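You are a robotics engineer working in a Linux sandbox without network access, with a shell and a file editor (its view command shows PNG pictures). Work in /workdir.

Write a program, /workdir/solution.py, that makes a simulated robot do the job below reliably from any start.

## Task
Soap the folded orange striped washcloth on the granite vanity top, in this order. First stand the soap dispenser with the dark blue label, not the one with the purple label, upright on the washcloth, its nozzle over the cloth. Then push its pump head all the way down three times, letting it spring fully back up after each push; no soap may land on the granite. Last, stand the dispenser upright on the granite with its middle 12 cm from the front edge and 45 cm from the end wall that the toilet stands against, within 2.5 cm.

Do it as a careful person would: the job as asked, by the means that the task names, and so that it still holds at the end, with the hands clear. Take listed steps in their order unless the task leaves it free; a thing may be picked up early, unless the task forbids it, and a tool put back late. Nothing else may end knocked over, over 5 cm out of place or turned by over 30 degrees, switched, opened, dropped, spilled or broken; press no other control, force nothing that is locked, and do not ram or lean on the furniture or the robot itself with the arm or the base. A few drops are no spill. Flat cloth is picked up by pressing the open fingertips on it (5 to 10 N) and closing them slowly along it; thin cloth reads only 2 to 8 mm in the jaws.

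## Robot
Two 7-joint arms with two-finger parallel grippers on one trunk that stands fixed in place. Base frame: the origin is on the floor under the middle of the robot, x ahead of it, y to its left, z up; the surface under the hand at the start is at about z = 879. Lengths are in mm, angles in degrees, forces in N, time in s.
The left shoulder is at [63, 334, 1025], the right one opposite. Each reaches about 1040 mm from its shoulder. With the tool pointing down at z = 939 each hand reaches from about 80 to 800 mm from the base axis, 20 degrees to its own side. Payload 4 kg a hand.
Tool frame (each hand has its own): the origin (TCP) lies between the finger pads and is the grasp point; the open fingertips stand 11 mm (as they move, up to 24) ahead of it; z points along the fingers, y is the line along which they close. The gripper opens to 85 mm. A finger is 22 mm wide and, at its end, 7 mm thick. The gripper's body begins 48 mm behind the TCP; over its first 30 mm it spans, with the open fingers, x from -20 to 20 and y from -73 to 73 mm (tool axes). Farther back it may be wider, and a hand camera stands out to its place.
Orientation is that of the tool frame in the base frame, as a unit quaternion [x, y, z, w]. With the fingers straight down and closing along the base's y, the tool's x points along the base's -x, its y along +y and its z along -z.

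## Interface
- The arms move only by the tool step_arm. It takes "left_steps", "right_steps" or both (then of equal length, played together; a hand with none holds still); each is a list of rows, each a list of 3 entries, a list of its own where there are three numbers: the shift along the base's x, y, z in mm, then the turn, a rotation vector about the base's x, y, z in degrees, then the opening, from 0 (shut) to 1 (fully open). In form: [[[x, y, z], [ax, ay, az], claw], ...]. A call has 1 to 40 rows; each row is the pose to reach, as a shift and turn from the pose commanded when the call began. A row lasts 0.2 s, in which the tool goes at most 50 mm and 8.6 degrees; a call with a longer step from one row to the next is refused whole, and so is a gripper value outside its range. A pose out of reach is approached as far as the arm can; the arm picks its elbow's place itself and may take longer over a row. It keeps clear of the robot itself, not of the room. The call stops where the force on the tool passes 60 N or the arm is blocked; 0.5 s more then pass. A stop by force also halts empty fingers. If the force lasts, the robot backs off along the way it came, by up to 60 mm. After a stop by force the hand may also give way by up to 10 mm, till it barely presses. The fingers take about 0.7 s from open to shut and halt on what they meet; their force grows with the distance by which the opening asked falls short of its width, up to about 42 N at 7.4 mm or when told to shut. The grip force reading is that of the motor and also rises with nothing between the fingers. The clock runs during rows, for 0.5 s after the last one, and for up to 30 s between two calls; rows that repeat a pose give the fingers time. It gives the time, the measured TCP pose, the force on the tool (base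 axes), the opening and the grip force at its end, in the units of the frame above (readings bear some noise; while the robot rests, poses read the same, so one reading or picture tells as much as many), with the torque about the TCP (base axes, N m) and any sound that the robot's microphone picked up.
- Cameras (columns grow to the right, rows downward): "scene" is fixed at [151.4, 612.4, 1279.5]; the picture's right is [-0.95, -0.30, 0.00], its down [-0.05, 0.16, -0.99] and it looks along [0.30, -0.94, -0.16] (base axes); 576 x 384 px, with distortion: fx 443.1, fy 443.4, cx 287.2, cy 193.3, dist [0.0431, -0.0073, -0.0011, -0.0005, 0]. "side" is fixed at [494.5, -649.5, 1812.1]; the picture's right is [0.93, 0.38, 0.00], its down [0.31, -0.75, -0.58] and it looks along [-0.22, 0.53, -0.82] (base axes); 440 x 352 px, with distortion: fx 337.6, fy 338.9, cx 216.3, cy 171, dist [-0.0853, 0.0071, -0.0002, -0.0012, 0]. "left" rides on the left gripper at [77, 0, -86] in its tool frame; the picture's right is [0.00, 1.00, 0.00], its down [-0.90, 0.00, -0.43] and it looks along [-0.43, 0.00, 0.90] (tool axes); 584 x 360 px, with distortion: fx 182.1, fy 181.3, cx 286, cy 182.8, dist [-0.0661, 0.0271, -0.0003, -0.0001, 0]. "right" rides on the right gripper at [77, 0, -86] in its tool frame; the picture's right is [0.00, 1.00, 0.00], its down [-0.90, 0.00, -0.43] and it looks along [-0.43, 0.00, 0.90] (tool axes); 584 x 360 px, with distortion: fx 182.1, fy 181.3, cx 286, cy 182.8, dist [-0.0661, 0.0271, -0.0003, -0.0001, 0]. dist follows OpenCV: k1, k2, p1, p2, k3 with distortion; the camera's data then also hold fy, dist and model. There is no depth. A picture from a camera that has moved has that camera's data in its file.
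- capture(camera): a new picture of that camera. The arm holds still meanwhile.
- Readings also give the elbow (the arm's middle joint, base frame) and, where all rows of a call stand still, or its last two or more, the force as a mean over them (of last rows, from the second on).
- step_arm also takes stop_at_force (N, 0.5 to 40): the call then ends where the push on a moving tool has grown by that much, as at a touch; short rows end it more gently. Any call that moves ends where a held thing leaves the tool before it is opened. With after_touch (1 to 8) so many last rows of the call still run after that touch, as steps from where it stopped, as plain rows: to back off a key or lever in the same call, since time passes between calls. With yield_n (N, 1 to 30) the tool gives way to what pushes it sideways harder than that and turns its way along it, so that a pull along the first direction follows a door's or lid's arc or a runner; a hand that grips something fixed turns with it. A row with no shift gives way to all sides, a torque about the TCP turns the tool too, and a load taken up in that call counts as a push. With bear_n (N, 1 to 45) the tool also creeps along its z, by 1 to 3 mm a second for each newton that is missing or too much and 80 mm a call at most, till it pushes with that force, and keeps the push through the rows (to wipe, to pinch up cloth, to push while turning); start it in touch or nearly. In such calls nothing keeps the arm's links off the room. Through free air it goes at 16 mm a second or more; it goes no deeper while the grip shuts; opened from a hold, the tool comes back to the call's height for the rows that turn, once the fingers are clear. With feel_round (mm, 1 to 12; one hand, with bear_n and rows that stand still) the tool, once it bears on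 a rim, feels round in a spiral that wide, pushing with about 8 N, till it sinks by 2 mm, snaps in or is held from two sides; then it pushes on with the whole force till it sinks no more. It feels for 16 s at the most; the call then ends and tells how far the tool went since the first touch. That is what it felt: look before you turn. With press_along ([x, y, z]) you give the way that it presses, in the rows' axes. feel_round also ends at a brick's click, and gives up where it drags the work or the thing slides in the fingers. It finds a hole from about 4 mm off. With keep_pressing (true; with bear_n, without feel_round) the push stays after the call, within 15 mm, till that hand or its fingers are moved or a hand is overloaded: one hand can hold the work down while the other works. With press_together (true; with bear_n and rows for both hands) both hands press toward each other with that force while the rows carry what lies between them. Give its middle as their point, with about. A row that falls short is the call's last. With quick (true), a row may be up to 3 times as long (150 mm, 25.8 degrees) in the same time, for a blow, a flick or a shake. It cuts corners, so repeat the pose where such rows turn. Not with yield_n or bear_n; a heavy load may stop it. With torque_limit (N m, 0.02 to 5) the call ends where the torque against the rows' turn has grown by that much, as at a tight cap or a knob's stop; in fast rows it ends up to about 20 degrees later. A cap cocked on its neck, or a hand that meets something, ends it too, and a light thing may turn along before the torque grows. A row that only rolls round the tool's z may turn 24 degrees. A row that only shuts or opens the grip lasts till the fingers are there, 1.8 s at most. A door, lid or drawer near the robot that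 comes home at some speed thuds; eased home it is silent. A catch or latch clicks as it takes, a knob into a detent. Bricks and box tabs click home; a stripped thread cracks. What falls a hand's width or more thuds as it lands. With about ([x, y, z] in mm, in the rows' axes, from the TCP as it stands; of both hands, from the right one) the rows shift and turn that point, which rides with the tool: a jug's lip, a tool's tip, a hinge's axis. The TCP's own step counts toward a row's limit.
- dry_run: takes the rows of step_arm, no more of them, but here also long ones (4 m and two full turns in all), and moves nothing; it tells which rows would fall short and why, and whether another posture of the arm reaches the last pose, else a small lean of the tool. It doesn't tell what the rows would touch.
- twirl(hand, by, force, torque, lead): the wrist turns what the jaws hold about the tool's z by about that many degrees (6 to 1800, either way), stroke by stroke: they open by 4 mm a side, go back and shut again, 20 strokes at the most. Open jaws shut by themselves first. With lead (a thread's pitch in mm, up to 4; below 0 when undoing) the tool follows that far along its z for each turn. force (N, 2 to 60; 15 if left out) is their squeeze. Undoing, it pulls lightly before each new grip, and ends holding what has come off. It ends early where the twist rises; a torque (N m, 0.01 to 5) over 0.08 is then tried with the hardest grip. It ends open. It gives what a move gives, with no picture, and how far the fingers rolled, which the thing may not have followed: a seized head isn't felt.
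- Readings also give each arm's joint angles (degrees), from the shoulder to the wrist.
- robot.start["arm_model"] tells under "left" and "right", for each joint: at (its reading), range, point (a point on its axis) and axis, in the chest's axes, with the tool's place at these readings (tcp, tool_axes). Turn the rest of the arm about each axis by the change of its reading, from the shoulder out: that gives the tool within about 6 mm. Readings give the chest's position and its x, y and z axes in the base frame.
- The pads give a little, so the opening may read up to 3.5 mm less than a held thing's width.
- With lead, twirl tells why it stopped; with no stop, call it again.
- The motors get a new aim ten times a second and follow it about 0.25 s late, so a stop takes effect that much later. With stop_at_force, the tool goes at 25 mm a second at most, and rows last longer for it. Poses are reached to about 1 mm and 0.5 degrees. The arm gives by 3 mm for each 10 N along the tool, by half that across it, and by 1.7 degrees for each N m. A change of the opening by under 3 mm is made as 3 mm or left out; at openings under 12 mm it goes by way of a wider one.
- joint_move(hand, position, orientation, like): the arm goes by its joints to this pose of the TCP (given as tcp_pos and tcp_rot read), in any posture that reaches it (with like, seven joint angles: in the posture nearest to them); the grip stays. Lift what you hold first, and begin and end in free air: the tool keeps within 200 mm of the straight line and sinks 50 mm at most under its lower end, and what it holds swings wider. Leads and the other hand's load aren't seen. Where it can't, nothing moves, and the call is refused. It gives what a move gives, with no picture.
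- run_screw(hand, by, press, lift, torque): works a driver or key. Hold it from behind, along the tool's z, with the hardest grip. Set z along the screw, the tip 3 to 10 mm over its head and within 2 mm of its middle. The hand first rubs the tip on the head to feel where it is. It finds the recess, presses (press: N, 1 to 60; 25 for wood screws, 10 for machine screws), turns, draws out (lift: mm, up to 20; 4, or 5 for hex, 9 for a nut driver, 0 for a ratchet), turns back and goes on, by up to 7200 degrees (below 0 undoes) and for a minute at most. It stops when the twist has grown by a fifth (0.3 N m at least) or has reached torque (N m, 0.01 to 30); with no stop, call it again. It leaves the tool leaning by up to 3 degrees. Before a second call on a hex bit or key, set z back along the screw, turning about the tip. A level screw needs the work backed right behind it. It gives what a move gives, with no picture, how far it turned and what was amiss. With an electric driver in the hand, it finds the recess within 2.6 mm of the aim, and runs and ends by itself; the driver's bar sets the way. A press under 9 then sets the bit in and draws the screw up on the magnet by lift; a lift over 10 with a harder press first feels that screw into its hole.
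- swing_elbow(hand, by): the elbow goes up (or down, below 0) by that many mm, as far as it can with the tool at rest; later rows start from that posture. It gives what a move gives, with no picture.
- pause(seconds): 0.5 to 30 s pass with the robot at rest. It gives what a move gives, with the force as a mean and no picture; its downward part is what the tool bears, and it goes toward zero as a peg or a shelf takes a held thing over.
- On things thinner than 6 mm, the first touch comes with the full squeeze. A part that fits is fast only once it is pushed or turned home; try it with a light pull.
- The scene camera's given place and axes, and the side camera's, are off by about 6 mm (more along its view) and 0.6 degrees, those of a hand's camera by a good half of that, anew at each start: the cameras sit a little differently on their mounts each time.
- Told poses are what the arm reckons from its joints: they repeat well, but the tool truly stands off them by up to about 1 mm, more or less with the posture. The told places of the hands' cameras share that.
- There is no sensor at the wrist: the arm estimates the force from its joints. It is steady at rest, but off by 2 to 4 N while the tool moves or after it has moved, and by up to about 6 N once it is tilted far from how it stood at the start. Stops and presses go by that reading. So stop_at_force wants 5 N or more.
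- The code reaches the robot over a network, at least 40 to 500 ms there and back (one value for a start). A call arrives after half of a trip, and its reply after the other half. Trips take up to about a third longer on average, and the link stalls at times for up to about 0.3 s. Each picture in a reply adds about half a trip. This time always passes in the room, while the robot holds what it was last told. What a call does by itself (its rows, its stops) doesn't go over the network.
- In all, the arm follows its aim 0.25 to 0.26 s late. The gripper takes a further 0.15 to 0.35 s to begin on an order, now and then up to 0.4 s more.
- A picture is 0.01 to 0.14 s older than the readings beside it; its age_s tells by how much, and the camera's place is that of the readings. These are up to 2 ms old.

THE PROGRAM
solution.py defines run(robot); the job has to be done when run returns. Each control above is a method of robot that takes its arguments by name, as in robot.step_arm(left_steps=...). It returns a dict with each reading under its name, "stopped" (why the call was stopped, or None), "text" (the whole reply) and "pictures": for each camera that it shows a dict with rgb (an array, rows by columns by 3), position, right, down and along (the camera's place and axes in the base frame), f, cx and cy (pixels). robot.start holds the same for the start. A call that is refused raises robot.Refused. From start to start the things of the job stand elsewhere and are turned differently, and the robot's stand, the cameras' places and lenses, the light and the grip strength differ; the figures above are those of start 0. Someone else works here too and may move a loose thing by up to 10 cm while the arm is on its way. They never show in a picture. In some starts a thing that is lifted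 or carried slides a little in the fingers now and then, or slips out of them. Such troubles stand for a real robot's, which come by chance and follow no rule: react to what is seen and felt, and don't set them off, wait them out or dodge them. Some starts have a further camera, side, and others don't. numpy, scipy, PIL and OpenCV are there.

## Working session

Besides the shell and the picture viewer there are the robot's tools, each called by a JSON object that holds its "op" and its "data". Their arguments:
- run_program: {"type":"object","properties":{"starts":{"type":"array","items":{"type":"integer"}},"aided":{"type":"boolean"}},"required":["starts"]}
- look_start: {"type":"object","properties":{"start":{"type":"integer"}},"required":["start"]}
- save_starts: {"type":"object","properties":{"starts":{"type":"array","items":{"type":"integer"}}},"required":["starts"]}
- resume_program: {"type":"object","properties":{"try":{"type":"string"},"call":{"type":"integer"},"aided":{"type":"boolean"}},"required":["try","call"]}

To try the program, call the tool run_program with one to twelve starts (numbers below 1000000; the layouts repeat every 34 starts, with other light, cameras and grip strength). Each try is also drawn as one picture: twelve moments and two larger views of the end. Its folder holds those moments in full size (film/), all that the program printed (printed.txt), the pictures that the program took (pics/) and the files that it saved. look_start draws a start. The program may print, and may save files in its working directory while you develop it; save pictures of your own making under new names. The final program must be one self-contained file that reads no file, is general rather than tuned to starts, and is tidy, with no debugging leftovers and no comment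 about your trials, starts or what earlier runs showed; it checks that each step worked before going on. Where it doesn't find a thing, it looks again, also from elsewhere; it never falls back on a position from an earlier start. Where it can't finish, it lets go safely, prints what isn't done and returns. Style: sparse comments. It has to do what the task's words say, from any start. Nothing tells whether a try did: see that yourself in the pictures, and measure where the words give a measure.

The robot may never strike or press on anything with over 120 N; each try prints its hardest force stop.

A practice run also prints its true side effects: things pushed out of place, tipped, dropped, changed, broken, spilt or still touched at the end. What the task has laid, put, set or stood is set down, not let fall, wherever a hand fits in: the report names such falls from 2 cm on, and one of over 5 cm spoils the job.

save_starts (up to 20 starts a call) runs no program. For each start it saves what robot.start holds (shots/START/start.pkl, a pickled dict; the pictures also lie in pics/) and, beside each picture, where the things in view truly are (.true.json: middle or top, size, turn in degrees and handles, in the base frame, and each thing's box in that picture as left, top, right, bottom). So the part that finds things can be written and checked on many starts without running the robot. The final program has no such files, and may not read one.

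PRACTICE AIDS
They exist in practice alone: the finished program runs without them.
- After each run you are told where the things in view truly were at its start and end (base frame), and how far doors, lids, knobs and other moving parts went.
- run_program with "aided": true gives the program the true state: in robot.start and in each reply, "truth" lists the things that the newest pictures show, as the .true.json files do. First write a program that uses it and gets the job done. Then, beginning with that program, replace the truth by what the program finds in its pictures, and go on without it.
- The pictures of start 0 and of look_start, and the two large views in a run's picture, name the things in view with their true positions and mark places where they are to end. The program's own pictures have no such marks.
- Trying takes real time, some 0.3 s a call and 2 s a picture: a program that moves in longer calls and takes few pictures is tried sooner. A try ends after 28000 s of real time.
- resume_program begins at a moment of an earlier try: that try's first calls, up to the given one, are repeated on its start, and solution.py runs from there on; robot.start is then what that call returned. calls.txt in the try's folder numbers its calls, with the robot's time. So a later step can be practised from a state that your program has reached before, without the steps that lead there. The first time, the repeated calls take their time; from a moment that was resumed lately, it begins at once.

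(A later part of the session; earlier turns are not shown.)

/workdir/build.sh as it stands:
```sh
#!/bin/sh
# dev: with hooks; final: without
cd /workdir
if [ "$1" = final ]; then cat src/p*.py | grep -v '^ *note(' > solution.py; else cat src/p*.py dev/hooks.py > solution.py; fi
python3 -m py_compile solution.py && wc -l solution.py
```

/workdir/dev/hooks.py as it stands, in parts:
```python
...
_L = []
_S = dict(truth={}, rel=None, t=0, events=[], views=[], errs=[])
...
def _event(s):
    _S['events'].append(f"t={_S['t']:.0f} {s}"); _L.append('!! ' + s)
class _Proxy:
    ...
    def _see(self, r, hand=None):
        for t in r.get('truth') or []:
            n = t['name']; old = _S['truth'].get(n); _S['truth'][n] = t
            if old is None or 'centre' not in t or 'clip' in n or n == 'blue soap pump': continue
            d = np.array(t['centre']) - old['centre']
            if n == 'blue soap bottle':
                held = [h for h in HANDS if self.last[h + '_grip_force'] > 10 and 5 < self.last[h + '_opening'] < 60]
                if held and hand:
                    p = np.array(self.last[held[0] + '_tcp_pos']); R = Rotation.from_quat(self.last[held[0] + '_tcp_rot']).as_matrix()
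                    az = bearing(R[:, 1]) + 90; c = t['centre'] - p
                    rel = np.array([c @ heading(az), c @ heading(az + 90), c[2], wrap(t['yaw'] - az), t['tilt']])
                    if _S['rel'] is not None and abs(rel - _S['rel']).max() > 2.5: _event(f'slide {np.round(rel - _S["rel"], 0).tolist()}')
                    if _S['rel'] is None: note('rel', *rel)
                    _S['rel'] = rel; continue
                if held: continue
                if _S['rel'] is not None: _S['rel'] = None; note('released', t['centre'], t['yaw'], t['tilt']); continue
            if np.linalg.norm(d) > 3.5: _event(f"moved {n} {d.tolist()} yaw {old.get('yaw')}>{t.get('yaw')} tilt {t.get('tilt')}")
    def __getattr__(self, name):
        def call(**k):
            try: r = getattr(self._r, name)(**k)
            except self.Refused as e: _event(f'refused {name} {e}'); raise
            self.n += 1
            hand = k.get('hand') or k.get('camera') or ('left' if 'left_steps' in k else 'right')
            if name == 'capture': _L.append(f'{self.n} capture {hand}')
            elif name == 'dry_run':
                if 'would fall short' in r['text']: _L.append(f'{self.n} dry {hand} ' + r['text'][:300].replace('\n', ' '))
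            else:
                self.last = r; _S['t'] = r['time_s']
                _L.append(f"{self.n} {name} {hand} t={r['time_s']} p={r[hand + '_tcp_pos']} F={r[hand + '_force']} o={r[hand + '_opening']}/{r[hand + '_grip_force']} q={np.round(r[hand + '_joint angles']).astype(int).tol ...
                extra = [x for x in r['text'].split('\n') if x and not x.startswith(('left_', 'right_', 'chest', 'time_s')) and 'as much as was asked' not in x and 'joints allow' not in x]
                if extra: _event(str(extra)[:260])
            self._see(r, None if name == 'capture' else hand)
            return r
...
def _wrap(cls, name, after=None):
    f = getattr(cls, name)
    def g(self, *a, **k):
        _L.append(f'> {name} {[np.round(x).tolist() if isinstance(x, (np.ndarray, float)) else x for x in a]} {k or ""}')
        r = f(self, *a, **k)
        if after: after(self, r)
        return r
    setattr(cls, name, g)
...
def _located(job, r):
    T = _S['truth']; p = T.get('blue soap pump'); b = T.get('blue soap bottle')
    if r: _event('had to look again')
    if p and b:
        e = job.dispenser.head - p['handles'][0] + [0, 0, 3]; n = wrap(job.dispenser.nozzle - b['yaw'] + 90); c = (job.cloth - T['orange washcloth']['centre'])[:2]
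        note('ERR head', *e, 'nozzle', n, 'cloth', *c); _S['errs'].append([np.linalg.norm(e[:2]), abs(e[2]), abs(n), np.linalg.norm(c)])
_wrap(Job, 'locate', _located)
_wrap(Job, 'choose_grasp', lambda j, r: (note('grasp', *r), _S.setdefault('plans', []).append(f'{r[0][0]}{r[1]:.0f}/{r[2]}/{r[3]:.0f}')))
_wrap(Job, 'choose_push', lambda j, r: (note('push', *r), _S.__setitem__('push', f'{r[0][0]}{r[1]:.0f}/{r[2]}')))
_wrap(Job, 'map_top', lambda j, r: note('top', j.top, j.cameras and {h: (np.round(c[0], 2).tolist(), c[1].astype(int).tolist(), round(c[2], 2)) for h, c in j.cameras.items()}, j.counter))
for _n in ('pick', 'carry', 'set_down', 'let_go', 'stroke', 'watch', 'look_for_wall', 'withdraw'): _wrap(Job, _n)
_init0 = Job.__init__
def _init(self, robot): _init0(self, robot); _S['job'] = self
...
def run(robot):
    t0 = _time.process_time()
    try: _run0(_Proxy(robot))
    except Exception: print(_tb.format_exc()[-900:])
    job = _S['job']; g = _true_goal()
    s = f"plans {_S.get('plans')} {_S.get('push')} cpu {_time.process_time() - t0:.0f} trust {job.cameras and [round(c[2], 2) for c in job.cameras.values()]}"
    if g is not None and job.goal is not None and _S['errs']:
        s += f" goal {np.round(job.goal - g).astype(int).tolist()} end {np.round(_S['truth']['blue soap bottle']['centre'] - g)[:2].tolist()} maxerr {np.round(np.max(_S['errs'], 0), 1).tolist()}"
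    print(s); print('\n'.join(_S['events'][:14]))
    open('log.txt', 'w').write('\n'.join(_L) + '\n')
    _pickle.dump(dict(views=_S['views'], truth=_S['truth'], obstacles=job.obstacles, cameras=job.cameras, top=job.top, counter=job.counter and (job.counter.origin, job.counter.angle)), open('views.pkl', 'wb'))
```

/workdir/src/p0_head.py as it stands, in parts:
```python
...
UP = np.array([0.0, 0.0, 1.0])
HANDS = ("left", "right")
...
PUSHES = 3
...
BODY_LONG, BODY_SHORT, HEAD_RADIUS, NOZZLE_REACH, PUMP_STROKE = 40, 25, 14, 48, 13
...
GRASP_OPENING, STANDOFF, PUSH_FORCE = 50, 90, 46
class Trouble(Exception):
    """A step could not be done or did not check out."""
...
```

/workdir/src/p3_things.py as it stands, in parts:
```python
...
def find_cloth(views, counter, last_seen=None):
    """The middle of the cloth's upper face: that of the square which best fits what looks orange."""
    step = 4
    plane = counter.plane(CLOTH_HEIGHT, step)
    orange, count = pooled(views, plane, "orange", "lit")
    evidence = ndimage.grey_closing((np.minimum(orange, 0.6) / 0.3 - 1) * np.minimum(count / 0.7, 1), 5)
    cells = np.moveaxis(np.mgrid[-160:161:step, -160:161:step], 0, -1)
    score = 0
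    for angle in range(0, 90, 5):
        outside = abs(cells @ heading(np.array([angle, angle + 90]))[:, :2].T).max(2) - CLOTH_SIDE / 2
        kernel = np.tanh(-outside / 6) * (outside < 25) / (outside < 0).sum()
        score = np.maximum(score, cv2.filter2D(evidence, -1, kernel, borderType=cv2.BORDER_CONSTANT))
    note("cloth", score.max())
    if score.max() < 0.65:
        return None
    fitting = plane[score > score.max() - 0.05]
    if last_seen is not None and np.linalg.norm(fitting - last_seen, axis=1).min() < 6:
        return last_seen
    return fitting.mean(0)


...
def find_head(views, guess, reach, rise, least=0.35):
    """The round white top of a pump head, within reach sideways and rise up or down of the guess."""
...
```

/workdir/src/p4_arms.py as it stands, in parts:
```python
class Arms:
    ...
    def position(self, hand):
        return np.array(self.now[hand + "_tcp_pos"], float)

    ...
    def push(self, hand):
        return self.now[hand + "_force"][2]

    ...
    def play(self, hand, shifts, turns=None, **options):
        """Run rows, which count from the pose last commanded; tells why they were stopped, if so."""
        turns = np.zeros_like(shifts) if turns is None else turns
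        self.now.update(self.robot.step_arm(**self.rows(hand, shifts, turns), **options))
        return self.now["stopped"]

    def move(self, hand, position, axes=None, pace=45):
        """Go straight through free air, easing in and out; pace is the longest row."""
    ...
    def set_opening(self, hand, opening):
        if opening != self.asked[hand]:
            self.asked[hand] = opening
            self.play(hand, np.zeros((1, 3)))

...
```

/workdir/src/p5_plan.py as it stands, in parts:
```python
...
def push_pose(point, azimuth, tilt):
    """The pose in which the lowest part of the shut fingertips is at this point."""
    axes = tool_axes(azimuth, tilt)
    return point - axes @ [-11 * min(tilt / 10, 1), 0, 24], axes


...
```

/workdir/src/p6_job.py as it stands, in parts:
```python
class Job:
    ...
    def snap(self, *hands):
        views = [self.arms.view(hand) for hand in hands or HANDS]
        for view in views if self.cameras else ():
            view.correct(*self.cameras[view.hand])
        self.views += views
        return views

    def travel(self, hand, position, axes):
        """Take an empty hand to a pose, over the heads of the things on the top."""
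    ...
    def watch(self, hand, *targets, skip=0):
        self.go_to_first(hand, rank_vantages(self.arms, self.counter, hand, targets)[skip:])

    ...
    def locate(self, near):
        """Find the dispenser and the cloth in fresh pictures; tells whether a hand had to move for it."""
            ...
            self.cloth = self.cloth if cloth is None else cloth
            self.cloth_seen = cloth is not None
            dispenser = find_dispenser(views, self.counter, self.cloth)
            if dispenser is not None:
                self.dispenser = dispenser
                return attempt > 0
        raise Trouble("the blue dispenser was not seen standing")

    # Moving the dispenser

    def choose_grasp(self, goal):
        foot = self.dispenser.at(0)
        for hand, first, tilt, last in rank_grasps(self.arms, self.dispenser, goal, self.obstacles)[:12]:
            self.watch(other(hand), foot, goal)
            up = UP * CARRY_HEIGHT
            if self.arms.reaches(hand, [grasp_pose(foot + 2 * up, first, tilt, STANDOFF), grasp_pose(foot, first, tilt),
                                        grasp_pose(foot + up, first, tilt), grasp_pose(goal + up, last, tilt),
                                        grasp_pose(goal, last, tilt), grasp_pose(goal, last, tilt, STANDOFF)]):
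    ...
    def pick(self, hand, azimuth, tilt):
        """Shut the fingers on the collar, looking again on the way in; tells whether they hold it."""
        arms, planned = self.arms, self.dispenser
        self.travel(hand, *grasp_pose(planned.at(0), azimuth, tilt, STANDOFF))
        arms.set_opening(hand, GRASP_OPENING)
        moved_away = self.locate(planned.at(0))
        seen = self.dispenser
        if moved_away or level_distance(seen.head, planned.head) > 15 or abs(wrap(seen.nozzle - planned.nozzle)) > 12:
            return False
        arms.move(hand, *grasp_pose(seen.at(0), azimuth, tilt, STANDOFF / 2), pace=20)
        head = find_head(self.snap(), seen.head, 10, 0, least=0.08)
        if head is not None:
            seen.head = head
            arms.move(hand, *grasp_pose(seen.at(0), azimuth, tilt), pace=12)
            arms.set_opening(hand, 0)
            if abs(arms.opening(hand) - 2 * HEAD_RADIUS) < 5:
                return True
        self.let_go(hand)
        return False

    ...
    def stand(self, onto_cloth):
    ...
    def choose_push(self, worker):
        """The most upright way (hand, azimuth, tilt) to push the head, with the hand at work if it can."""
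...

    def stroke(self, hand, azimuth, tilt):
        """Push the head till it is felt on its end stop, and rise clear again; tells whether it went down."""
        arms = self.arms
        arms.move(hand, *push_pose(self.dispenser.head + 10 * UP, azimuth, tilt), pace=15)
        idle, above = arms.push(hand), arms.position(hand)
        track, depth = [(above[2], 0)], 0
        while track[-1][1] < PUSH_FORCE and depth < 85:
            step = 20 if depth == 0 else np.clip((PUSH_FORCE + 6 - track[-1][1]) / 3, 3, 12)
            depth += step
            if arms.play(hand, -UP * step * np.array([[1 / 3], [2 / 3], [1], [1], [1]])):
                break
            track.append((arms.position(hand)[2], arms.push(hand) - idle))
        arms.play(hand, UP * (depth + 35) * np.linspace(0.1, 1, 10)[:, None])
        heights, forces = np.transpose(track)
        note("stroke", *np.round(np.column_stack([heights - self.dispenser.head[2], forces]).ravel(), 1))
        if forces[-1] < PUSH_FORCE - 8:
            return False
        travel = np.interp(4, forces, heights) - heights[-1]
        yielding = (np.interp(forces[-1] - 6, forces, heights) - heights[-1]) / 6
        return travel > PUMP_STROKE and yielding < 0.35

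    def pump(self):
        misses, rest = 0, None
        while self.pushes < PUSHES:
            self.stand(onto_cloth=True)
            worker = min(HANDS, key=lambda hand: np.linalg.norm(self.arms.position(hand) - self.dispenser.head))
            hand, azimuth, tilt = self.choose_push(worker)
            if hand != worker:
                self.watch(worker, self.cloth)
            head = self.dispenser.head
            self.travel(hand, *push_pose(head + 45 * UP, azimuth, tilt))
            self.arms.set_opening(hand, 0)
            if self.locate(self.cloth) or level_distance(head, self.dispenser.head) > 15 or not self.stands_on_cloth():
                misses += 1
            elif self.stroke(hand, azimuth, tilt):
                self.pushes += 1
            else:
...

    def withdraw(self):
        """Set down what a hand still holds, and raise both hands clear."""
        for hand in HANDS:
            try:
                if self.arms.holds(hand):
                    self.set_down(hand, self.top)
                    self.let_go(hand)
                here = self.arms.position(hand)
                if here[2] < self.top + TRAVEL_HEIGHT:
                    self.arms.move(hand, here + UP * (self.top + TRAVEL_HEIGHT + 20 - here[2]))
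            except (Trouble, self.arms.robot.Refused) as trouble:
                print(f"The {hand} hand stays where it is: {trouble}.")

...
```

View /workdir/pics/a.png

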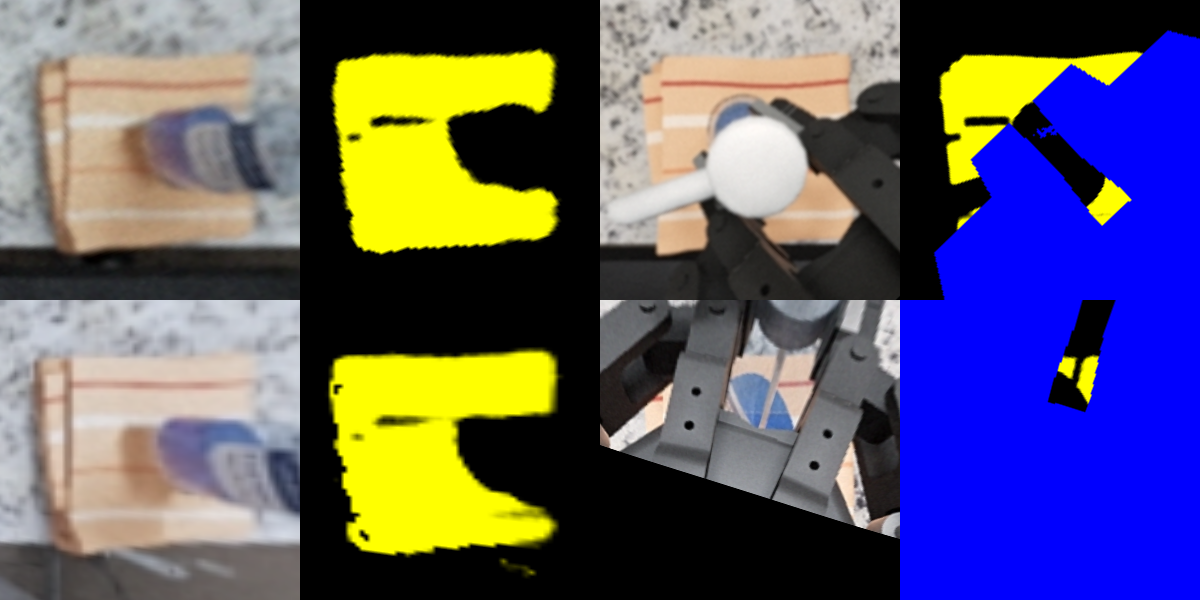

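```bash
cd /workdir && cat > solution.py <<'E'
import numpy as np
def run(robot):
    def show(r,tag):
        p=[t for t in r['truth'] if t['name']=='blue soap pump']
        ex=[x for x in r['text'].split('\n') if x and not x.startswith(('left_', 'right_', 'chest', 'time_s'))]
        print(tag,r['time_s'],r['left_tcp_pos'],r['left_tcp_rot'],r['left_force'],r['stopped'],p and {k:p[0][k] for k in p[0] if k in('slid','position','value','centre','joint')},ex)
    r=robot.step_arm(left_steps=[[[0,0,-4],[0,0,0],0],[[0,0,-8],[0,0,0],0]]); show(r,'near')
    print([t for t in r['truth'] if t['name']=='blue soap pump'])
    for f in (8,16,24,32,40,45):
        r=robot.step_arm(left_steps=[[[0,0,0],[0,0,0],0]]*6,bear_n=f,press_along=[0,0,-1]); show(r,f)
    r=robot.step_arm(left_steps=[[[0,0,10*k],[0,0,0],0] for k in range(1,10)]); show(r,'up')
E
```

```text
(no output)
```

{"op": "resume_program", "data": {"try": "runs/013_start71", "call": 57, "aided": true}}

```text
start 71: the program ran to its end; ended at 94 s after 8 calls; force stops 0; side effects: soap blue pump was pressed out of turn; picture: runs/014_start71/film.png
truly, at the start (base frame, mm): blue soap bottle middle [770.0, 251.0, 961.0], turned -100.0 degrees; orange washcloth middle [783.0, 44.0, 890.0], its own corners [[775.0, 179.0, 882.0], [762.0, 171.0, 887.0], [759.0, 173.0, 893.0], [787.0, 169.0, 897.0]], 27% lying open; blue soap pump middle [762.0, 252.0, 1072.0], slid to -0.0 (shut 0.0, open 13.0); vanity top top [1004.0, -99.0, 879.0], turned -135.0 degrees
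truly, at the end (base frame, mm): blue soap bottle middle [767.0, 61.0, 979.0], turned -112.0 degrees; orange washcloth middle [783.0, 44.0, 890.0], its own corners [[775.0, 179.0, 882.0], [761.0, 171.0, 887.0], [759.0, 172.0, 893.0], [787.0, 169.0, 897.0]], 27% lying open; blue soap pump middle [760.0, 64.0, 1090.0], slid to -0.0 (shut 0.0, open 13.0); vanity top top [1004.0, -99.0, 879.0], turned -135.0 degrees; tall plastic cup middle [948.0, 275.0, 963.0], turned -80.0 degrees; lilac soap pump middle [923.0, 398.0, 1044.0], slid to -0.0 (shut 0.0, open 13.0)
truly, parts that move: blue soap pump slides from 0 (shut) to 13 (open) mm: -0 at the start, -0 to 13 on the way, -0 at the end; bathroom spray trigger turns from 0 (shut) to 22 (open) degrees: -0 at the start, -0 to -0 on the way, -0 at the end; wipes tub lid turns from 0 (shut) to 120 (open) degrees: -0 at the start, -0 to -0 on the way, -0 at the end; hot faucet handle turns from 0 (shut) to 75 (open) degrees: 0 at the start, 0 to 0 on the way, 0 at the end; glass spray trigger turns from 0 (shut) to 22 (open) degrees: -0 at the start, -0 to -0 on the way, -0 at the end; cold faucet handle turns from 0 (shut) to 75 (open) degrees: 0 at the start, 0 to 0 on the way, 0 at the end; sink drain lift rod slides from 0 (shut) to 24 (open) mm: -0 at the start, -0 to -0 on the way, -0 at the end; lilac soap pump slides from 0 (shut) to 13 (open) mm: -0 at the start, -0 to -0 on the way, -0 at the end
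near 79.0 [762.9, 62.7, 1125.6] [0.937, -0.178, 0.295, 0.054] [0.5, -0.2, 0.7] None {'centre': [759.0, 65.0, 1090.0]} ["left joints allow a turn about the tool's z of: [180.0, -200.0]"]
[{'name': 'blue soap pump', 'centre': [759.0, 65.0, 1090.0], 'handles': [[766.0, 62.0, 1098.0]], 'moves': 'slides', 'axis': [0.01, 0.0, -1.0], 'now': -0.0, 'shut_open': [0.0, 13.0]}]
8 80.8 [763.0, 62.9, 1117.5] [0.936, -0.178, 0.298, 0.054] [0.2, 0.6, 5.5] None {'centre': [759.0, 65.0, 1084.0]} ["left joints allow a turn about the tool's z of: [190.0, -200.0]"]
16 82.6 [763.4, 63.2, 1109.3] [0.935, -0.177, 0.303, 0.055] [1.9, 0.1, 11.6] None {'centre': [759.0, 65.0, 1076.0]} ["left joints allow a turn about the tool's z of: [190.0, -200.0]"]
24 84.5 [764.4, 63.7, 1103.3] [0.932, -0.177, 0.312, 0.057] [2.0, -0.3, 21.3] None {'centre': [761.0, 65.0, 1070.0]} ["left joints allow a turn about the tool's z of: [190.0, -200.0]"]
32 86.8 [766.4, 62.6, 1110.1] [0.927, -0.176, 0.327, 0.06] [1.2, 1.0, 9.4] stopped in row 6 (left hand): the arm was blocked; the commanded pose is now the measured one {'centre': [764.0, 63.0, 1078.0]} ["left joints allow a turn about the tool's z of: [190.0, -200.0]", 'stops so far: 1', 'stopped in row 6 (left hand): the arm was blocked; the commanded pose is now the measured one']
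40 89.1 [770.0, 61.5, 1110.5] [0.916, -0.174, 0.354, 0.064] [2.0, 1.0, 10.2] stopped in row 6 (left hand): the arm was blocked; the commanded pose is now the measured one {'centre': [768.0, 62.0, 1079.0]} ["left joints allow a turn about the tool's z of: [200.0, -210.0]", 'stops so far: 2', 'stopped in row 6 (left hand): the arm was blocked; the commanded pose is now the measured one']
45 91.4 [773.6, 60.2, 1110.2] [0.906, -0.171, 0.381, 0.069] [0.8, 0.0, 9.3] stopped in row 6 (left hand): the arm was blocked; the commanded pose is now the measured one {'centre': [773.0, 60.0, 1079.0]} ["left joints allow a turn about the tool's z of: [200.0, -210.0]", 'stops so far: 3', 'stopped in row 6 (left hand): the arm was blocked; the commanded pose is now the measured one']
up 93.8 [773.4, 61.6, 1190.3] [0.909, -0.172, 0.373, 0.068] [1.7, -0.2, 1.0] None {'centre': [760.0, 64.0, 1090.0]} ["left joints allow a turn about the tool's z of: [190.0, -200.0]", 'stops so far: 3']
```

```bash
cd /workdir && python3 - <<'E'
s=open('src/p3_things.py').read()
s=s.replace('''    evidence = ndimage.grey_closing((np.minimum(orange, 0.6) / 0.3 - 1) * np.minimum(count / 0.7, 1), 5)
''','''    evidence = ndimage.grey_closing((np.minimum(orange, 0.6) / 0.3 - 1) * np.minimum(count / 0.7, 1), 5)
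    blobs, number = ndimage.label(ndimage.binary_opening(evidence > 0.3, iterations=2))
    if not number:
        return None
    largest = blobs == np.bincount(blobs[blobs > 0]).argmax()
    cv2.fillConvexPoly(evidence, cv2.convexHull(cv2.findNonZero(largest.astype(np.uint8))), 1)
''')
open('src/p3_things.py','w').write(s)
s=open('src/p6_job.py').read()
s=s.replace('''        head = find_head(self.snap(), seen.head, 10, 0, least=0.08)
        if head is not None:
            seen.head = head
''','''        if self.still_there():
''')
s=s.replace('''    # Moving the dispenser
''','''    def still_there(self):
        """A last look from close by, where the hand's shadow may dim the head; it refines the head's place."""
        head = find_head(self.snap(), self.dispenser.head, 10, 0, least=0.08)
        if head is not None:
            self.dispenser.head = head
        return head is not None

    # Moving the dispenser
''')
i=s.index('    def stroke('); j=s.index('    def withdraw(')
s=s[:i]+'''    def stroke(self, hand, azimuth, tilt):
        """Push the head in steps till it is felt on its end stop, and rise clear; tells if it got there."""
        arms = self.arms
        touch = push_pose(self.dispenser.head, azimuth, tilt)[0][2]
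        arms.move(hand, *push_pose(self.dispenser.head + 8 * UP, azimuth, tilt), pace=15)
        idle, depth, bottomed = arms.push(hand), 0, False
        while not bottomed and arms.push(hand) - idle < PUSH_FORCE and depth < 90:
            step, before = 20 if depth == 0 else 7, arms.position(hand)[2]
            depth += step
            if arms.play(hand, -UP * step * np.array([[1 / 3], [2 / 3], [1], [1]])):
                break
            height = arms.position(hand)[2]
            bottomed = touch - height > PUMP_STROKE and before - height < step / 7 and arms.push(hand) - idle > 10
        arms.play(hand, UP * (depth + 37) * np.linspace(0.1, 1, 10)[:, None])
        return bottomed

    def pump(self):
        misses = 0
        while self.pushes < PUSHES:
            self.stand(onto_cloth=True)
            worker = min(HANDS, key=lambda hand: np.linalg.norm(self.arms.position(hand) - self.dispenser.head))
            hand, azimuth, tilt = self.choose_push(worker)
            if hand != worker:
                self.watch(worker, self.cloth)
            self.travel(hand, *push_pose(self.dispenser.head + 45 * UP, azimuth, tilt))
            self.arms.set_opening(hand, 0)
            while self.pushes < PUSHES and self.still_there():
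                if not self.stroke(hand, azimuth, tilt):
                    raise Trouble("the pump head was not felt to go all the way down")
                self.pushes += 1
            misses += 1
            if misses > 4:
                raise Trouble("the dispenser did not stay in view on the cloth")
            self.locate(self.cloth)

'''+s[j:]
open('src/p6_job.py','w').write(s)
s=open('dev/hooks.py').read()
s=s.replace("""{r['stopped'] or ''}")
""","""{(r['stopped'] or '')[30:70]}")
                for t in r.get('truth') or []:
                    if t['name'] == 'blue soap pump' and (t['now'] > 0.2 or _S.get('down')):
                        _L[-1] += f" PUMP {t['now']}"; _S['down'] = t['now'] > 0.2
                        _S.setdefault('pump', []).append((t['now'], r[hand + '_force'][2]))
""")
s=s.replace("if np.linalg.norm(d) > 3.5: _event","if np.linalg.norm(d[:2]) > 3.5 or abs(d[2]) > 11: _event")
s=s.replace("    print(s); print(","""    P = np.array(_S.get('pump', [(0, 0)])); mid = P[(P[:, 0] > 5) & (P[:, 0] < 12.5)]
    s += f" bottoms {int(((P[1:, 0] > 12.8) & (P[:-1, 0] <= 12.8)).sum())} at {np.median(mid[:, 1] / (mid[:, 0] + 3) * 16) if len(mid) else 0:.0f}N max {P[:, 1].max():.0f}N still {np.round(_S.get('still', []), 1).tolist()}"
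    print(s); print(""")
s=s.replace("_wrap(Job, 'locate', _located)","""_wrap(Job, 'locate', _located)
def _still(job, r):
    _S.setdefault('still', []).append(float([x for x in _L if x.startswith('   head')][-1].split()[1]))
    if not r: _event('not still there')
    else: _located(job, False)
_wrap(Job, 'still_there', _still)""")
s=s.replace("[round(c[2], 2) for c in job.cameras.values()]","[round(float(c[2]), 2) for c in job.cameras.values()]")
open('dev/hooks.py','w').write(s)
E
./build.sh
```

```text
1021 solution.py
```

{"op": "run_program", "data": {"starts": [68,69,70,71,72,73,74,75], "aided": true}}

```text
start 68: the program ran to its end; ended at 144 s after 97 calls; force stops 0; side effects: none; picture: runs/015_start68/film.png
truly, at the start (base frame, mm): blue soap bottle middle [429.0, 40.0, 961.0], turned -145.0 degrees; orange washcloth middle [335.0, -123.0, 890.0], its own corners [[425.0, -21.0, 882.0], [409.0, -18.0, 887.0], [409.0, -15.0, 893.0], [426.0, -37.0, 897.0]], 27% lying open; blue soap pump middle [424.0, 46.0, 1072.0], slid to -0.0 (shut 0.0, open 13.0); vanity top top [390.0, -380.0, 879.0], turned 180.0 degrees; lilac soap pump middle [684.0, 29.0, 1044.0], slid to -0.0 (shut 0.0, open 13.0); tall plastic cup middle [615.0, -76.0, 963.0], turned -125.0 degrees; lilac soap bottle middle [690.0, 24.0, 947.0], turned -130.0 degrees
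truly, at the end (base frame, mm): blue soap bottle middle [355.0, -351.0, 961.0], turned -155.0 degrees; orange washcloth middle [335.0, -123.0, 890.0], its own corners [[425.0, -21.0, 882.0], [409.0, -18.0, 887.0], [409.0, -15.0, 893.0], [426.0, -38.0, 897.0]], 27% lying open; blue soap pump middle [352.0, -344.0, 1072.0], slid to -0.0 (shut 0.0, open 13.0); vanity top top [390.0, -380.0, 879.0], turned 180.0 degrees; paper towel roll middle [534.0, -564.0, 1023.0], turned 180.0 degrees; paper towel stand middle [534.0, -564.0, 1040.0], turned -145.0 degrees
truly, parts that move: blue soap pump slides from 0 (shut) to 13 (open) mm: -0 at the start, -0 to 13 on the way, -0 at the end; lilac soap pump slides from 0 (shut) to 13 (open) mm: -0 at the start, -0 to -0 on the way, -0 at the end; bathroom spray trigger turns from 0 (shut) to 22 (open) degrees: -0 at the start, -0 to -0 on the way, -0 at the end; hot faucet handle turns from 0 (shut) to 75 (open) degrees: 0 at the start, 0 to 0 on the way, 0 at the end; cold faucet handle turns from 0 (shut) to 75 (open) degrees: 0 at the start, 0 to 0 on the way, 0 at the end; glass spray trigger turns from 0 (shut) to 22 (open) degrees: -0 at the start, -0 to -0 on the way, -0 at the end; wipes tub lid turns from 0 (shut) to 120 (open) degrees: -0 at the start, -0 to -0 on the way, -0 at the end; sink drain lift rod slides from 0 (shut) to 24 (open) mm: -0 at the start, -0 to -0 on the way, -0 at the end
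Done: the cloth is soaped and the dispenser stands at its place.
plans ['r56/40/57', 'r58/40/46'] r38/0 cpu 7 trust [1.0, 1.0] goal [4, -1, 0] end [5.0, -1.0] maxerr [3.2, 3.0, 3.0, 2.3] bottoms 3 at 20N max 37N still [1.4, 0.7, 0.9, 1.0, 1.5]

start 69: the program ran to its end; ended at 164 s after 101 calls; force stops 0; side effects: none; picture: runs/015_start69/film.png
truly, at the start (base frame, mm): blue soap bottle middle [458.0, 87.0, 961.0], turned -145.0 degrees; orange washcloth middle [335.0, -73.0, 890.0], its own corners [[425.0, 29.0, 882.0], [409.0, 32.0, 887.0], [409.0, 35.0, 893.0], [426.0, 13.0, 897.0]], 27% lying open; blue soap pump middle [454.0, 93.0, 1072.0], slid to -0.0 (shut 0.0, open 13.0); vanity top top [390.0, -330.0, 879.0], turned 180.0 degrees; lilac soap pump middle [684.0, 79.0, 1044.0], slid to -0.0 (shut 0.0, open 13.0); tall plastic cup middle [615.0, -26.0, 963.0], turned -125.0 degrees; mini hair clip jaw middle [500.0, -40.0, 884.0], turned to -0.0 degrees (shut 0.0, open 55.0)
truly, at the end (base frame, mm): blue soap bottle middle [356.0, -298.0, 961.0], turned -144.0 degrees; orange washcloth middle [335.0, -73.0, 890.0], its own corners [[425.0, 29.0, 882.0], [409.0, 32.0, 887.0], [409.0, 35.0, 893.0], [426.0, 12.0, 897.0]], 27% lying open; blue soap pump middle [352.0, -292.0, 1072.0], slid to -0.0 (shut 0.0, open 13.0); vanity top top [390.0, -330.0, 879.0], turned 180.0 degrees; paper towel roll middle [534.0, -514.0, 1023.0], turned 180.0 degrees; paper towel stand middle [534.0, -514.0, 1040.0], turned -145.0 degrees; lilac soap pump middle [684.0, 79.0, 1044.0], slid to -0.0 (shut 0.0, open 13.0); mini hair clip jaw middle [465.0, 8.0, 884.0], turned to -0.0 degrees (shut 0.0, open 55.0); cold faucet handle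 middle [677.0, 262.0, 944.0], turned to 0.0 degrees (shut 0.0, open 75.0)
truly, parts that move: blue soap pump slides from 0 (shut) to 13 (open) mm: -0 at the start, -0 to 13 on the way, -0 at the end; lilac soap pump slides from 0 (shut) to 13 (open) mm: -0 at the start, -0 to -0 on the way, -0 at the end; mini hair clip jaw turns from 0 (shut) to 55 (open) degrees: -0 at the start, -0 to -0 on the way, -0 at the end; cold faucet handle turns from 0 (shut) to 75 (open) degrees: 0 at the start, 0 to 0 on the way, 0 at the end; bathroom spray trigger turns from 0 (shut) to 22 (open) degrees: -0 at the start, -0 to -0 on the way, -0 at the end; hot faucet handle turns from 0 (shut) to 75 (open) degrees: 0 at the start, 0 to 0 on the way, 0 at the end; sink drain lift rod slides from 0 (shut) to 24 (open) mm: -0 at the start, -0 to -0 on the way, -0 at the end; wipes tub lid turns from 0 (shut) to 120 (open) degrees: -0 at the start, -0 to -0 on the way, -0 at the end
Done: the cloth is soaped and the dispenser stands at its place.
plans ['r57/40/54', 'r44/40/47'] r44/0 cpu 7 trust [1.0, 1.0] goal [5, 1, 1] end [6.0, 2.0] maxerr [2.7, 2.7, 3.0, 3.2] bottoms 3 at 23N max 47N still [1.3, 0.7, 0.8, 0.8, 1.4]

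start 70: the program ran to its end; ended at 137 s after 101 calls; force stops 0; side effects: none; picture: runs/015_start70/film.png
truly, at the start (base frame, mm): blue soap bottle middle [633.0, 210.0, 961.0], turned -144.0 degrees; orange washcloth middle [335.0, -73.0, 890.0], its own corners [[425.0, 29.0, 882.0], [409.0, 32.0, 887.0], [409.0, 35.0, 893.0], [426.0, 13.0, 897.0]], 27% lying open; blue soap pump middle [628.0, 217.0, 1072.0], slid to -0.0 (shut 0.0, open 13.0); vanity top top [390.0, -330.0, 879.0], turned 180.0 degrees; tall plastic cup middle [615.0, -26.0, 963.0], turned -125.0 degrees; lilac soap pump middle [684.0, 79.0, 1044.0], slid to -0.0 (shut 0.0, open 13.0)
truly, at the end (base frame, mm): blue soap bottle middle [355.0, -300.0, 961.0], turned -150.0 degrees; orange washcloth middle [335.0, -73.0, 890.0], its own corners [[425.0, 29.0, 882.0], [409.0, 32.0, 887.0], [409.0, 35.0, 893.0], [426.0, 13.0, 897.0]], 27% lying open; blue soap pump middle [351.0, -293.0, 1072.0], slid to -0.0 (shut 0.0, open 13.0); vanity top top [390.0, -330.0, 879.0], turned 180.0 degrees; paper towel roll middle [534.0, -514.0, 1023.0], turned 180.0 degrees; paper towel stand middle [534.0, -514.0, 1040.0], turned -145.0 degrees; lilac soap pump middle [684.0, 79.0, 1044.0], slid to -0.0 (shut 0.0, open 13.0); cold faucet handle middle [677.0, 262.0, 944.0], turned to -0.0 degrees (shut 0.0, open 75.0)
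truly, parts that move: blue soap pump slides from 0 (shut) to 13 (open) mm: -0 at the start, -0 to 13 on the way, -0 at the end; lilac soap pump slides from 0 (shut) to 13 (open) mm: -0 at the start, -0 to -0 on the way, -0 at the end; cold faucet handle turns from 0 (shut) to 75 (open) degrees: -0 at the start, -0 to -0 on the way, -0 at the end; bathroom spray trigger turns from 0 (shut) to 22 (open) degrees: -0 at the start, -0 to -0 on the way, -0 at the end; hot faucet handle turns from 0 (shut) to 75 (open) degrees: 0 at the start, 0 to 0 on the way, 0 at the end; sink drain lift rod slides from 0 (shut) to 24 (open) mm: -0 at the start, -0 to -0 on the way, -0 at the end; bathroom outlet reset button slides from 0 (shut) to 3 (open) mm: -0 at the start, -0 to -0 on the way, -0 at the end; bathroom outlet test button slides from 0 (shut) to 3 (open) mm: -0 at the start, -0 to -0 on the way, -0 at the end
Done: the cloth is soaped and the dispenser stands at its place.
plans ['r54/40/45', 'r46/40/46'] r46/0 cpu 8 trust [0.82, 0.99] goal [4, -2, 1] end [5.0, 0.0] maxerr [6.2, 6.1, 4.0, 22.8] bottoms 3 at 20N max 42N still [1.3, 0.4, 0.4, 0.3, 0.8]

start 71: the program ran to its end; ended at 151 s after 115 calls; force stops 0; side effects: none; picture: runs/015_start71/film.png
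truly, at the start (base frame, mm): blue soap bottle middle [770.0, 251.0, 961.0], turned -100.0 degrees; orange washcloth middle [783.0, 44.0, 890.0], its own corners [[775.0, 179.0, 882.0], [762.0, 171.0, 887.0], [759.0, 173.0, 893.0], [787.0, 169.0, 897.0]], 27% lying open; blue soap pump middle [762.0, 252.0, 1072.0], slid to -0.0 (shut 0.0, open 13.0); vanity top top [1004.0, -99.0, 879.0], turned -135.0 degrees
truly, at the end (base frame, mm): blue soap bottle middle [963.0, -105.0, 961.0], turned -126.0 degrees; orange washcloth middle [783.0, 44.0, 890.0], its own corners [[775.0, 179.0, 882.0], [761.0, 171.0, 887.0], [759.0, 172.0, 893.0], [787.0, 168.0, 897.0]], 27% lying open; blue soap pump middle [957.0, -101.0, 1072.0], slid to -0.0 (shut 0.0, open 13.0); vanity top top [1004.0, -99.0, 879.0], turned -135.0 degrees; lilac soap pump middle [923.0, 398.0, 1044.0], slid to -0.0 (shut 0.0, open 13.0); cold faucet handle middle [789.0, 523.0, 944.0], turned to 0.0 degrees (shut 0.0, open 75.0); tall plastic cup middle [948.0, 275.0, 963.0], turned -80.0 degrees; paper towel roll middle [1236.0, -127.0, 1023.0], turned -135.0 degrees; sink drain lift rod middle [766.0, 590.0, 951.0], slid to -0.0 (shut 0.0, open 24.0); lilac soap bottle middle [931.0, 399.0, 947.0], turned -85.0 degrees; hot faucet handle middle [698.0, 613.0, 944.0], turned to 0.0 degrees (shut 0.0, open 75.0); paper towel stand middle [1236.0, -127.0, 1040.0], turned -100.0 degrees
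truly, parts that move: blue soap pump slides from 0 (shut) to 13 (open) mm: -0 at the start, -0 to 13 on the way, -0 at the end; bathroom spray trigger turns from 0 (shut) to 22 (open) degrees: -0 at the start, -0 to -0 on the way, -0 at the end; wipes tub lid turns from 0 (shut) to 120 (open) degrees: -0 at the start, -0 to -0 on the way, -0 at the end; hot faucet handle turns from 0 (shut) to 75 (open) degrees: 0 at the start, 0 to 0 on the way, 0 at the end; glass spray trigger turns from 0 (shut) to 22 (open) degrees: -0 at the start, -0 to -0 on the way, -0 at the end; cold faucet handle turns from 0 (shut) to 75 (open) degrees: 0 at the start, 0 to 0 on the way, 0 at the end; sink drain lift rod slides from 0 (shut) to 24 (open) mm: -0 at the start, -0 to -0 on the way, -0 at the end; lilac soap pump slides from 0 (shut) to 13 (open) mm: -0 at the start, -0 to -0 on the way, -0 at the end
Done: the cloth is soaped and the dispenser stands at its place.
plans ['r40/80/28', 'r28/60/14', 'r28/80/14'] l-22/40 cpu 8 trust [1.0, 0.98] goal [7, 0, 1] end [8.0, 1.0] maxerr [5.0, 3.0, 140.0, 33.5] bottoms 3 at 16N max 28N still [1.5, 0.9, 0.8, 0.9, 1.6]

start 72: the program ran to its end; ended at 151 s after 102 calls; force stops 0; side effects: faucet cold was changed; picture: runs/015_start72/film.png
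truly, at the start (base frame, mm): blue soap bottle middle [682.0, 176.0, 961.0], turned -145.0 degrees; orange washcloth middle [335.0, -73.0, 890.0], its own corners [[425.0, 29.0, 882.0], [409.0, 32.0, 887.0], [409.0, 35.0, 893.0], [426.0, 13.0, 897.0]], 27% lying open; blue soap pump middle [678.0, 181.0, 1072.0], slid to -0.0 (shut 0.0, open 13.0); vanity top top [390.0, -330.0, 879.0], turned 180.0 degrees; mini hair clip jaw middle [500.0, -40.0, 884.0], turned to -0.0 degrees (shut 0.0, open 55.0); tall plastic cup middle [615.0, -26.0, 963.0], turned -125.0 degrees; lilac soap pump middle [684.0, 79.0, 1044.0], slid to -0.0 (shut 0.0, open 13.0)
truly, at the end (base frame, mm): blue soap bottle middle [356.0, -301.0, 961.0], turned -148.0 degrees; orange washcloth middle [335.0, -73.0, 890.0], its own corners [[425.0, 29.0, 882.0], [409.0, 32.0, 887.0], [409.0, 35.0, 893.0], [426.0, 12.0, 897.0]], 27% lying open; blue soap pump middle [352.0, -294.0, 1072.0], slid to -0.0 (shut 0.0, open 13.0); vanity top top [390.0, -330.0, 879.0], turned 180.0 degrees; paper towel roll middle [534.0, -514.0, 1023.0], turned 180.0 degrees; paper towel stand middle [534.0, -514.0, 1040.0], turned -145.0 degrees; lilac soap pump middle [684.0, 79.0, 1044.0], slid to -0.0 (shut 0.0, open 13.0); cold faucet handle middle [673.0, 263.0, 944.0], turned to 24.7 degrees (shut 0.0, open 75.0)
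truly, parts that move: blue soap pump slides from 0 (shut) to 13 (open) mm: -0 at the start, -0 to 13 on the way, -0 at the end; mini hair clip jaw turns from 0 (shut) to 55 (open) degrees: -0 at the start, -0 to -0 on the way, -0 at the end; lilac soap pump slides from 0 (shut) to 13 (open) mm: -0 at the start, -0 to -0 on the way, -0 at the end; cold faucet handle turns from 0 (shut) to 75 (open) degrees: 0.1 at the start, 0.1 to 24.7 on the way, 24.7 at the end; bathroom spray trigger turns from 0 (shut) to 22 (open) degrees: -0 at the start, -0 to -0 on the way, -0 at the end; hot faucet handle turns from 0 (shut) to 75 (open) degrees: 0 at the start, 0 to 0 on the way, 0 at the end; sink drain lift rod slides from 0 (shut) to 24 (open) mm: -0 at the start, -0 to -0 on the way, -0 at the end; bathroom outlet reset button slides from 0 (shut) to 3 (open) mm: -0 at the start, -0 to -0 on the way, -0 at the end
Done: the cloth is soaped and the dispenser stands at its place.
plans ['r59/40/63', 'r54/40/46'] r44/0 cpu 8 trust [1.0, 1.0] goal [6, -2, 0] end [6.0, -1.0] maxerr [4.1, 2.1, 3.0, 3.3] bottoms 3 at 28N max 52N still [0.7, 0.5, 0.6, 0.6, 1.3]
t=59 moved cold faucet handle [-4.0, 1.0, 0.0] yaw None>None tilt None

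start 73: the program ran to its end; ended at 180 s after 99 calls; force stops 0; side effects: none; picture: runs/015_start73/film.png
truly, at the start (base frame, mm): blue soap bottle middle [634.0, 217.0, 961.0], turned -143.0 degrees; orange washcloth middle [335.0, -73.0, 890.0], its own corners [[425.0, 29.0, 882.0], [409.0, 32.0, 887.0], [409.0, 35.0, 893.0], [426.0, 13.0, 897.0]], 27% lying open; blue soap pump middle [629.0, 223.0, 1072.0], slid to -0.0 (shut 0.0, open 13.0); vanity top top [390.0, -330.0, 879.0], turned 180.0 degrees; mini hair clip jaw middle [465.0, 8.0, 884.0], turned to -0.0 degrees (shut 0.0, open 55.0); tall plastic cup middle [615.0, -26.0, 963.0], turned -125.0 degrees; lilac soap pump middle [684.0, 79.0, 1044.0], slid to -0.0 (shut 0.0, open 13.0)
truly, at the end (base frame, mm): blue soap bottle middle [356.0, -299.0, 961.0], turned -149.0 degrees; orange washcloth middle [335.0, -73.0, 890.0], its own corners [[425.0, 29.0, 882.0], [409.0, 32.0, 887.0], [409.0, 35.0, 893.0], [426.0, 12.0, 897.0]], 27% lying open; blue soap pump middle [352.0, -292.0, 1072.0], slid to -0.0 (shut 0.0, open 13.0); vanity top top [390.0, -330.0, 879.0], turned 180.0 degrees; paper towel roll middle [534.0, -514.0, 1023.0], turned 180.0 degrees; paper towel stand middle [534.0, -514.0, 1040.0], turned -145.0 degrees; lilac soap pump middle [684.0, 79.0, 1044.0], slid to -0.0 (shut 0.0, open 13.0); cold faucet handle middle [677.0, 262.0, 944.0], turned to -0.0 degrees (shut 0.0, open 75.0)
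truly, parts that move: blue soap pump slides from 0 (shut) to 13 (open) mm: -0 at the start, -0 to 13 on the way, -0 at the end; mini hair clip jaw turns from 0 (shut) to 55 (open) degrees: -0 at the start, -0 to -0 on the way, -0 at the end; lilac soap pump slides from 0 (shut) to 13 (open) mm: -0 at the start, -0 to -0 on the way, -0 at the end; cold faucet handle turns from 0 (shut) to 75 (open) degrees: -0 at the start, -0 to -0 on the way, -0 at the end; bathroom spray trigger turns from 0 (shut) to 22 (open) degrees: -0 at the start, -0 to -0 on the way, -0 at the end; hot faucet handle turns from 0 (shut) to 75 (open) degrees: 0 at the start, 0 to 0 on the way, 0 at the end; sink drain lift rod slides from 0 (shut) to 24 (open) mm: -0 at the start, -0 to -0 on the way, -0 at the end; wipes tub lid turns from 0 (shut) to 120 (open) degrees: -0 at the start, -0 to -0 on the way, -0 at the end
Done: the cloth is soaped and the dispenser stands at its place.
plans ['r54/40/54', 'r54/40/47'] r44/0 cpu 7 trust [1.0, 0.99] goal [5, 1, 2] end [6.0, 1.0] maxerr [1.9, 3.0, 3.0, 5.8] bottoms 3 at 24N max 49N still [1.6, 0.7, 0.6, 0.8, 1.6]

start 74: the program ran to its end; ended at 135 s after 108 calls; force stops 0; side effects: none; picture: runs/015_start74/film.png
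truly, at the start (base frame, mm): blue soap bottle middle [633.0, 169.0, 961.0], turned -145.0 degrees; orange washcloth middle [335.0, -123.0, 890.0], its own corners [[425.0, -21.0, 882.0], [409.0, -18.0, 887.0], [409.0, -15.0, 893.0], [426.0, -37.0, 897.0]], 27% lying open; blue soap pump middle [629.0, 175.0, 1072.0], slid to -0.0 (shut 0.0, open 13.0); vanity top top [390.0, -380.0, 879.0], turned 180.0 degrees; lilac soap pump middle [684.0, 29.0, 1044.0], slid to -0.0 (shut 0.0, open 13.0); mini hair clip jaw middle [500.0, -90.0, 884.0], turned to -0.0 degrees (shut 0.0, open 55.0); tall plastic cup middle [615.0, -76.0, 963.0], turned -125.0 degrees; cold faucet handle middle [677.0, 212.0, 944.0], turned to 0.0 degrees (shut 0.0, open 75.0)
truly, at the end (base frame, mm): blue soap bottle middle [354.0, -352.0, 961.0], turned -150.0 degrees; orange washcloth middle [335.0, -123.0, 890.0], its own corners [[425.0, -21.0, 882.0], [409.0, -18.0, 887.0], [409.0, -15.0, 893.0], [426.0, -38.0, 897.0]], 27% lying open; blue soap pump middle [350.0, -345.0, 1072.0], slid to -0.0 (shut 0.0, open 13.0); vanity top top [390.0, -380.0, 879.0], turned 180.0 degrees; paper towel roll middle [534.0, -564.0, 1023.0], turned 180.0 degrees; paper towel stand middle [534.0, -564.0, 1040.0], turned -145.0 degrees
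truly, parts that move: blue soap pump slides from 0 (shut) to 13 (open) mm: -0 at the start, -0 to 13 on the way, -0 at the end; lilac soap pump slides from 0 (shut) to 13 (open) mm: -0 at the start, -0 to -0 on the way, -0 at the end; mini hair clip jaw turns from 0 (shut) to 55 (open) degrees: -0 at the start, -0 to -0 on the way, -0 at the end; cold faucet handle turns from 0 (shut) to 75 (open) degrees: 0 at the start, 0 to 0 on the way, -0 at the end; bathroom spray trigger turns from 0 (shut) to 22 (open) degrees: -0 at the start, -0 to -0 on the way, -0 at the end; hot faucet handle turns from 0 (shut) to 75 (open) degrees: 0 at the start, 0 to 0 on the way, 0 at the end; sink drain lift rod slides from 0 (shut) to 24 (open) mm: -0 at the start, -0 to -0 on the way, -0 at the end; glass spray trigger turns from 0 (shut) to 22 (open) degrees: -0 at the start, -0 to -0 on the way, -0 at the end
Done: the cloth is soaped and the dispenser stands at its place.
plans ['r51/40/57', 'r67/40/47', 'r57/40/47'] r37/0 cpu 8 trust [1.0, 1.0] goal [4, -1, 1] end [4.0, -2.0] maxerr [2.9, 2.1, 15.0, 5.9] bottoms 3 at 18N max 39N still [1.9, 0.9, 0.6, 0.7, 1.1]

start 75: the program ran to its end; ended at 173 s after 107 calls; force stops 0; side effects: none; picture: runs/015_start75/film.png
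truly, at the start (base frame, mm): blue soap bottle middle [652.0, 115.0, 961.0], turned -145.0 degrees; orange washcloth middle [335.0, -123.0, 890.0], its own corners [[425.0, -21.0, 882.0], [409.0, -18.0, 887.0], [409.0, -15.0, 893.0], [426.0, -37.0, 897.0]], 27% lying open; blue soap pump middle [648.0, 121.0, 1072.0], slid to -0.0 (shut 0.0, open 13.0); vanity top top [390.0, -380.0, 879.0], turned 180.0 degrees; lilac soap pump middle [684.0, 29.0, 1044.0], slid to -0.0 (shut 0.0, open 13.0); tall plastic cup middle [615.0, -76.0, 963.0], turned -125.0 degrees; cold faucet handle middle [677.0, 212.0, 944.0], turned to 0.0 degrees (shut 0.0, open 75.0)
truly, at the end (base frame, mm): blue soap bottle middle [354.0, -347.0, 961.0], turned -155.0 degrees; orange washcloth middle [335.0, -123.0, 890.0], its own corners [[425.0, -21.0, 882.0], [409.0, -18.0, 887.0], [409.0, -15.0, 893.0], [426.0, -38.0, 897.0]], 27% lying open; blue soap pump middle [350.0, -340.0, 1072.0], slid to -0.0 (shut 0.0, open 13.0); vanity top top [390.0, -380.0, 879.0], turned 180.0 degrees; paper towel roll middle [534.0, -564.0, 1023.0], turned 180.0 degrees; paper towel stand middle [534.0, -564.0, 1040.0], turned -145.0 degrees
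truly, parts that move: blue soap pump slides from 0 (shut) to 13 (open) mm: -0 at the start, -0 to 13 on the way, -0 at the end; lilac soap pump slides from 0 (shut) to 13 (open) mm: -0 at the start, -0 to -0 on the way, -0 at the end; cold faucet handle turns from 0 (shut) to 75 (open) degrees: 0 at the start, 0 to 0 on the way, -0 at the end; bathroom spray trigger turns from 0 (shut) to 22 (open) degrees: -0 at the start, -0 to -0 on the way, -0 at the end; hot faucet handle turns from 0 (shut) to 75 (open) degrees: 0 at the start, 0 to 0 on the way, 0 at the end; sink drain lift rod slides from 0 (shut) to 24 (open) mm: -0 at the start, -0 to -0 on the way, -0 at the end; glass spray trigger turns from 0 (shut) to 22 (open) degrees: -0 at the start, -0 to -0 on the way, -0 at the end; wipes tub lid turns from 0 (shut) to 120 (open) degrees: -0 at the start, -0 to -0 on the way, -0 at the end
Done: the cloth is soaped and the dispenser stands at its place.
plans ['r67/35/67', 'l-60/40/-67', 'r57/40/47'] r36/0 cpu 8 trust [1.0, 1.0] goal [4, 3, -1] end [4.0, 3.0] maxerr [2.8, 5.8, 140.0, 4.1] bottoms 3 at 26N max 43N still [0.1, 1.1, 1.1, 1.2, 1.8]
t=58 slide [-5.0, 0.0, -1.0, 1.0, 4.0]
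t=159 slide [-0.0, 0.0, -1.0, -4.0, 0.0]
```

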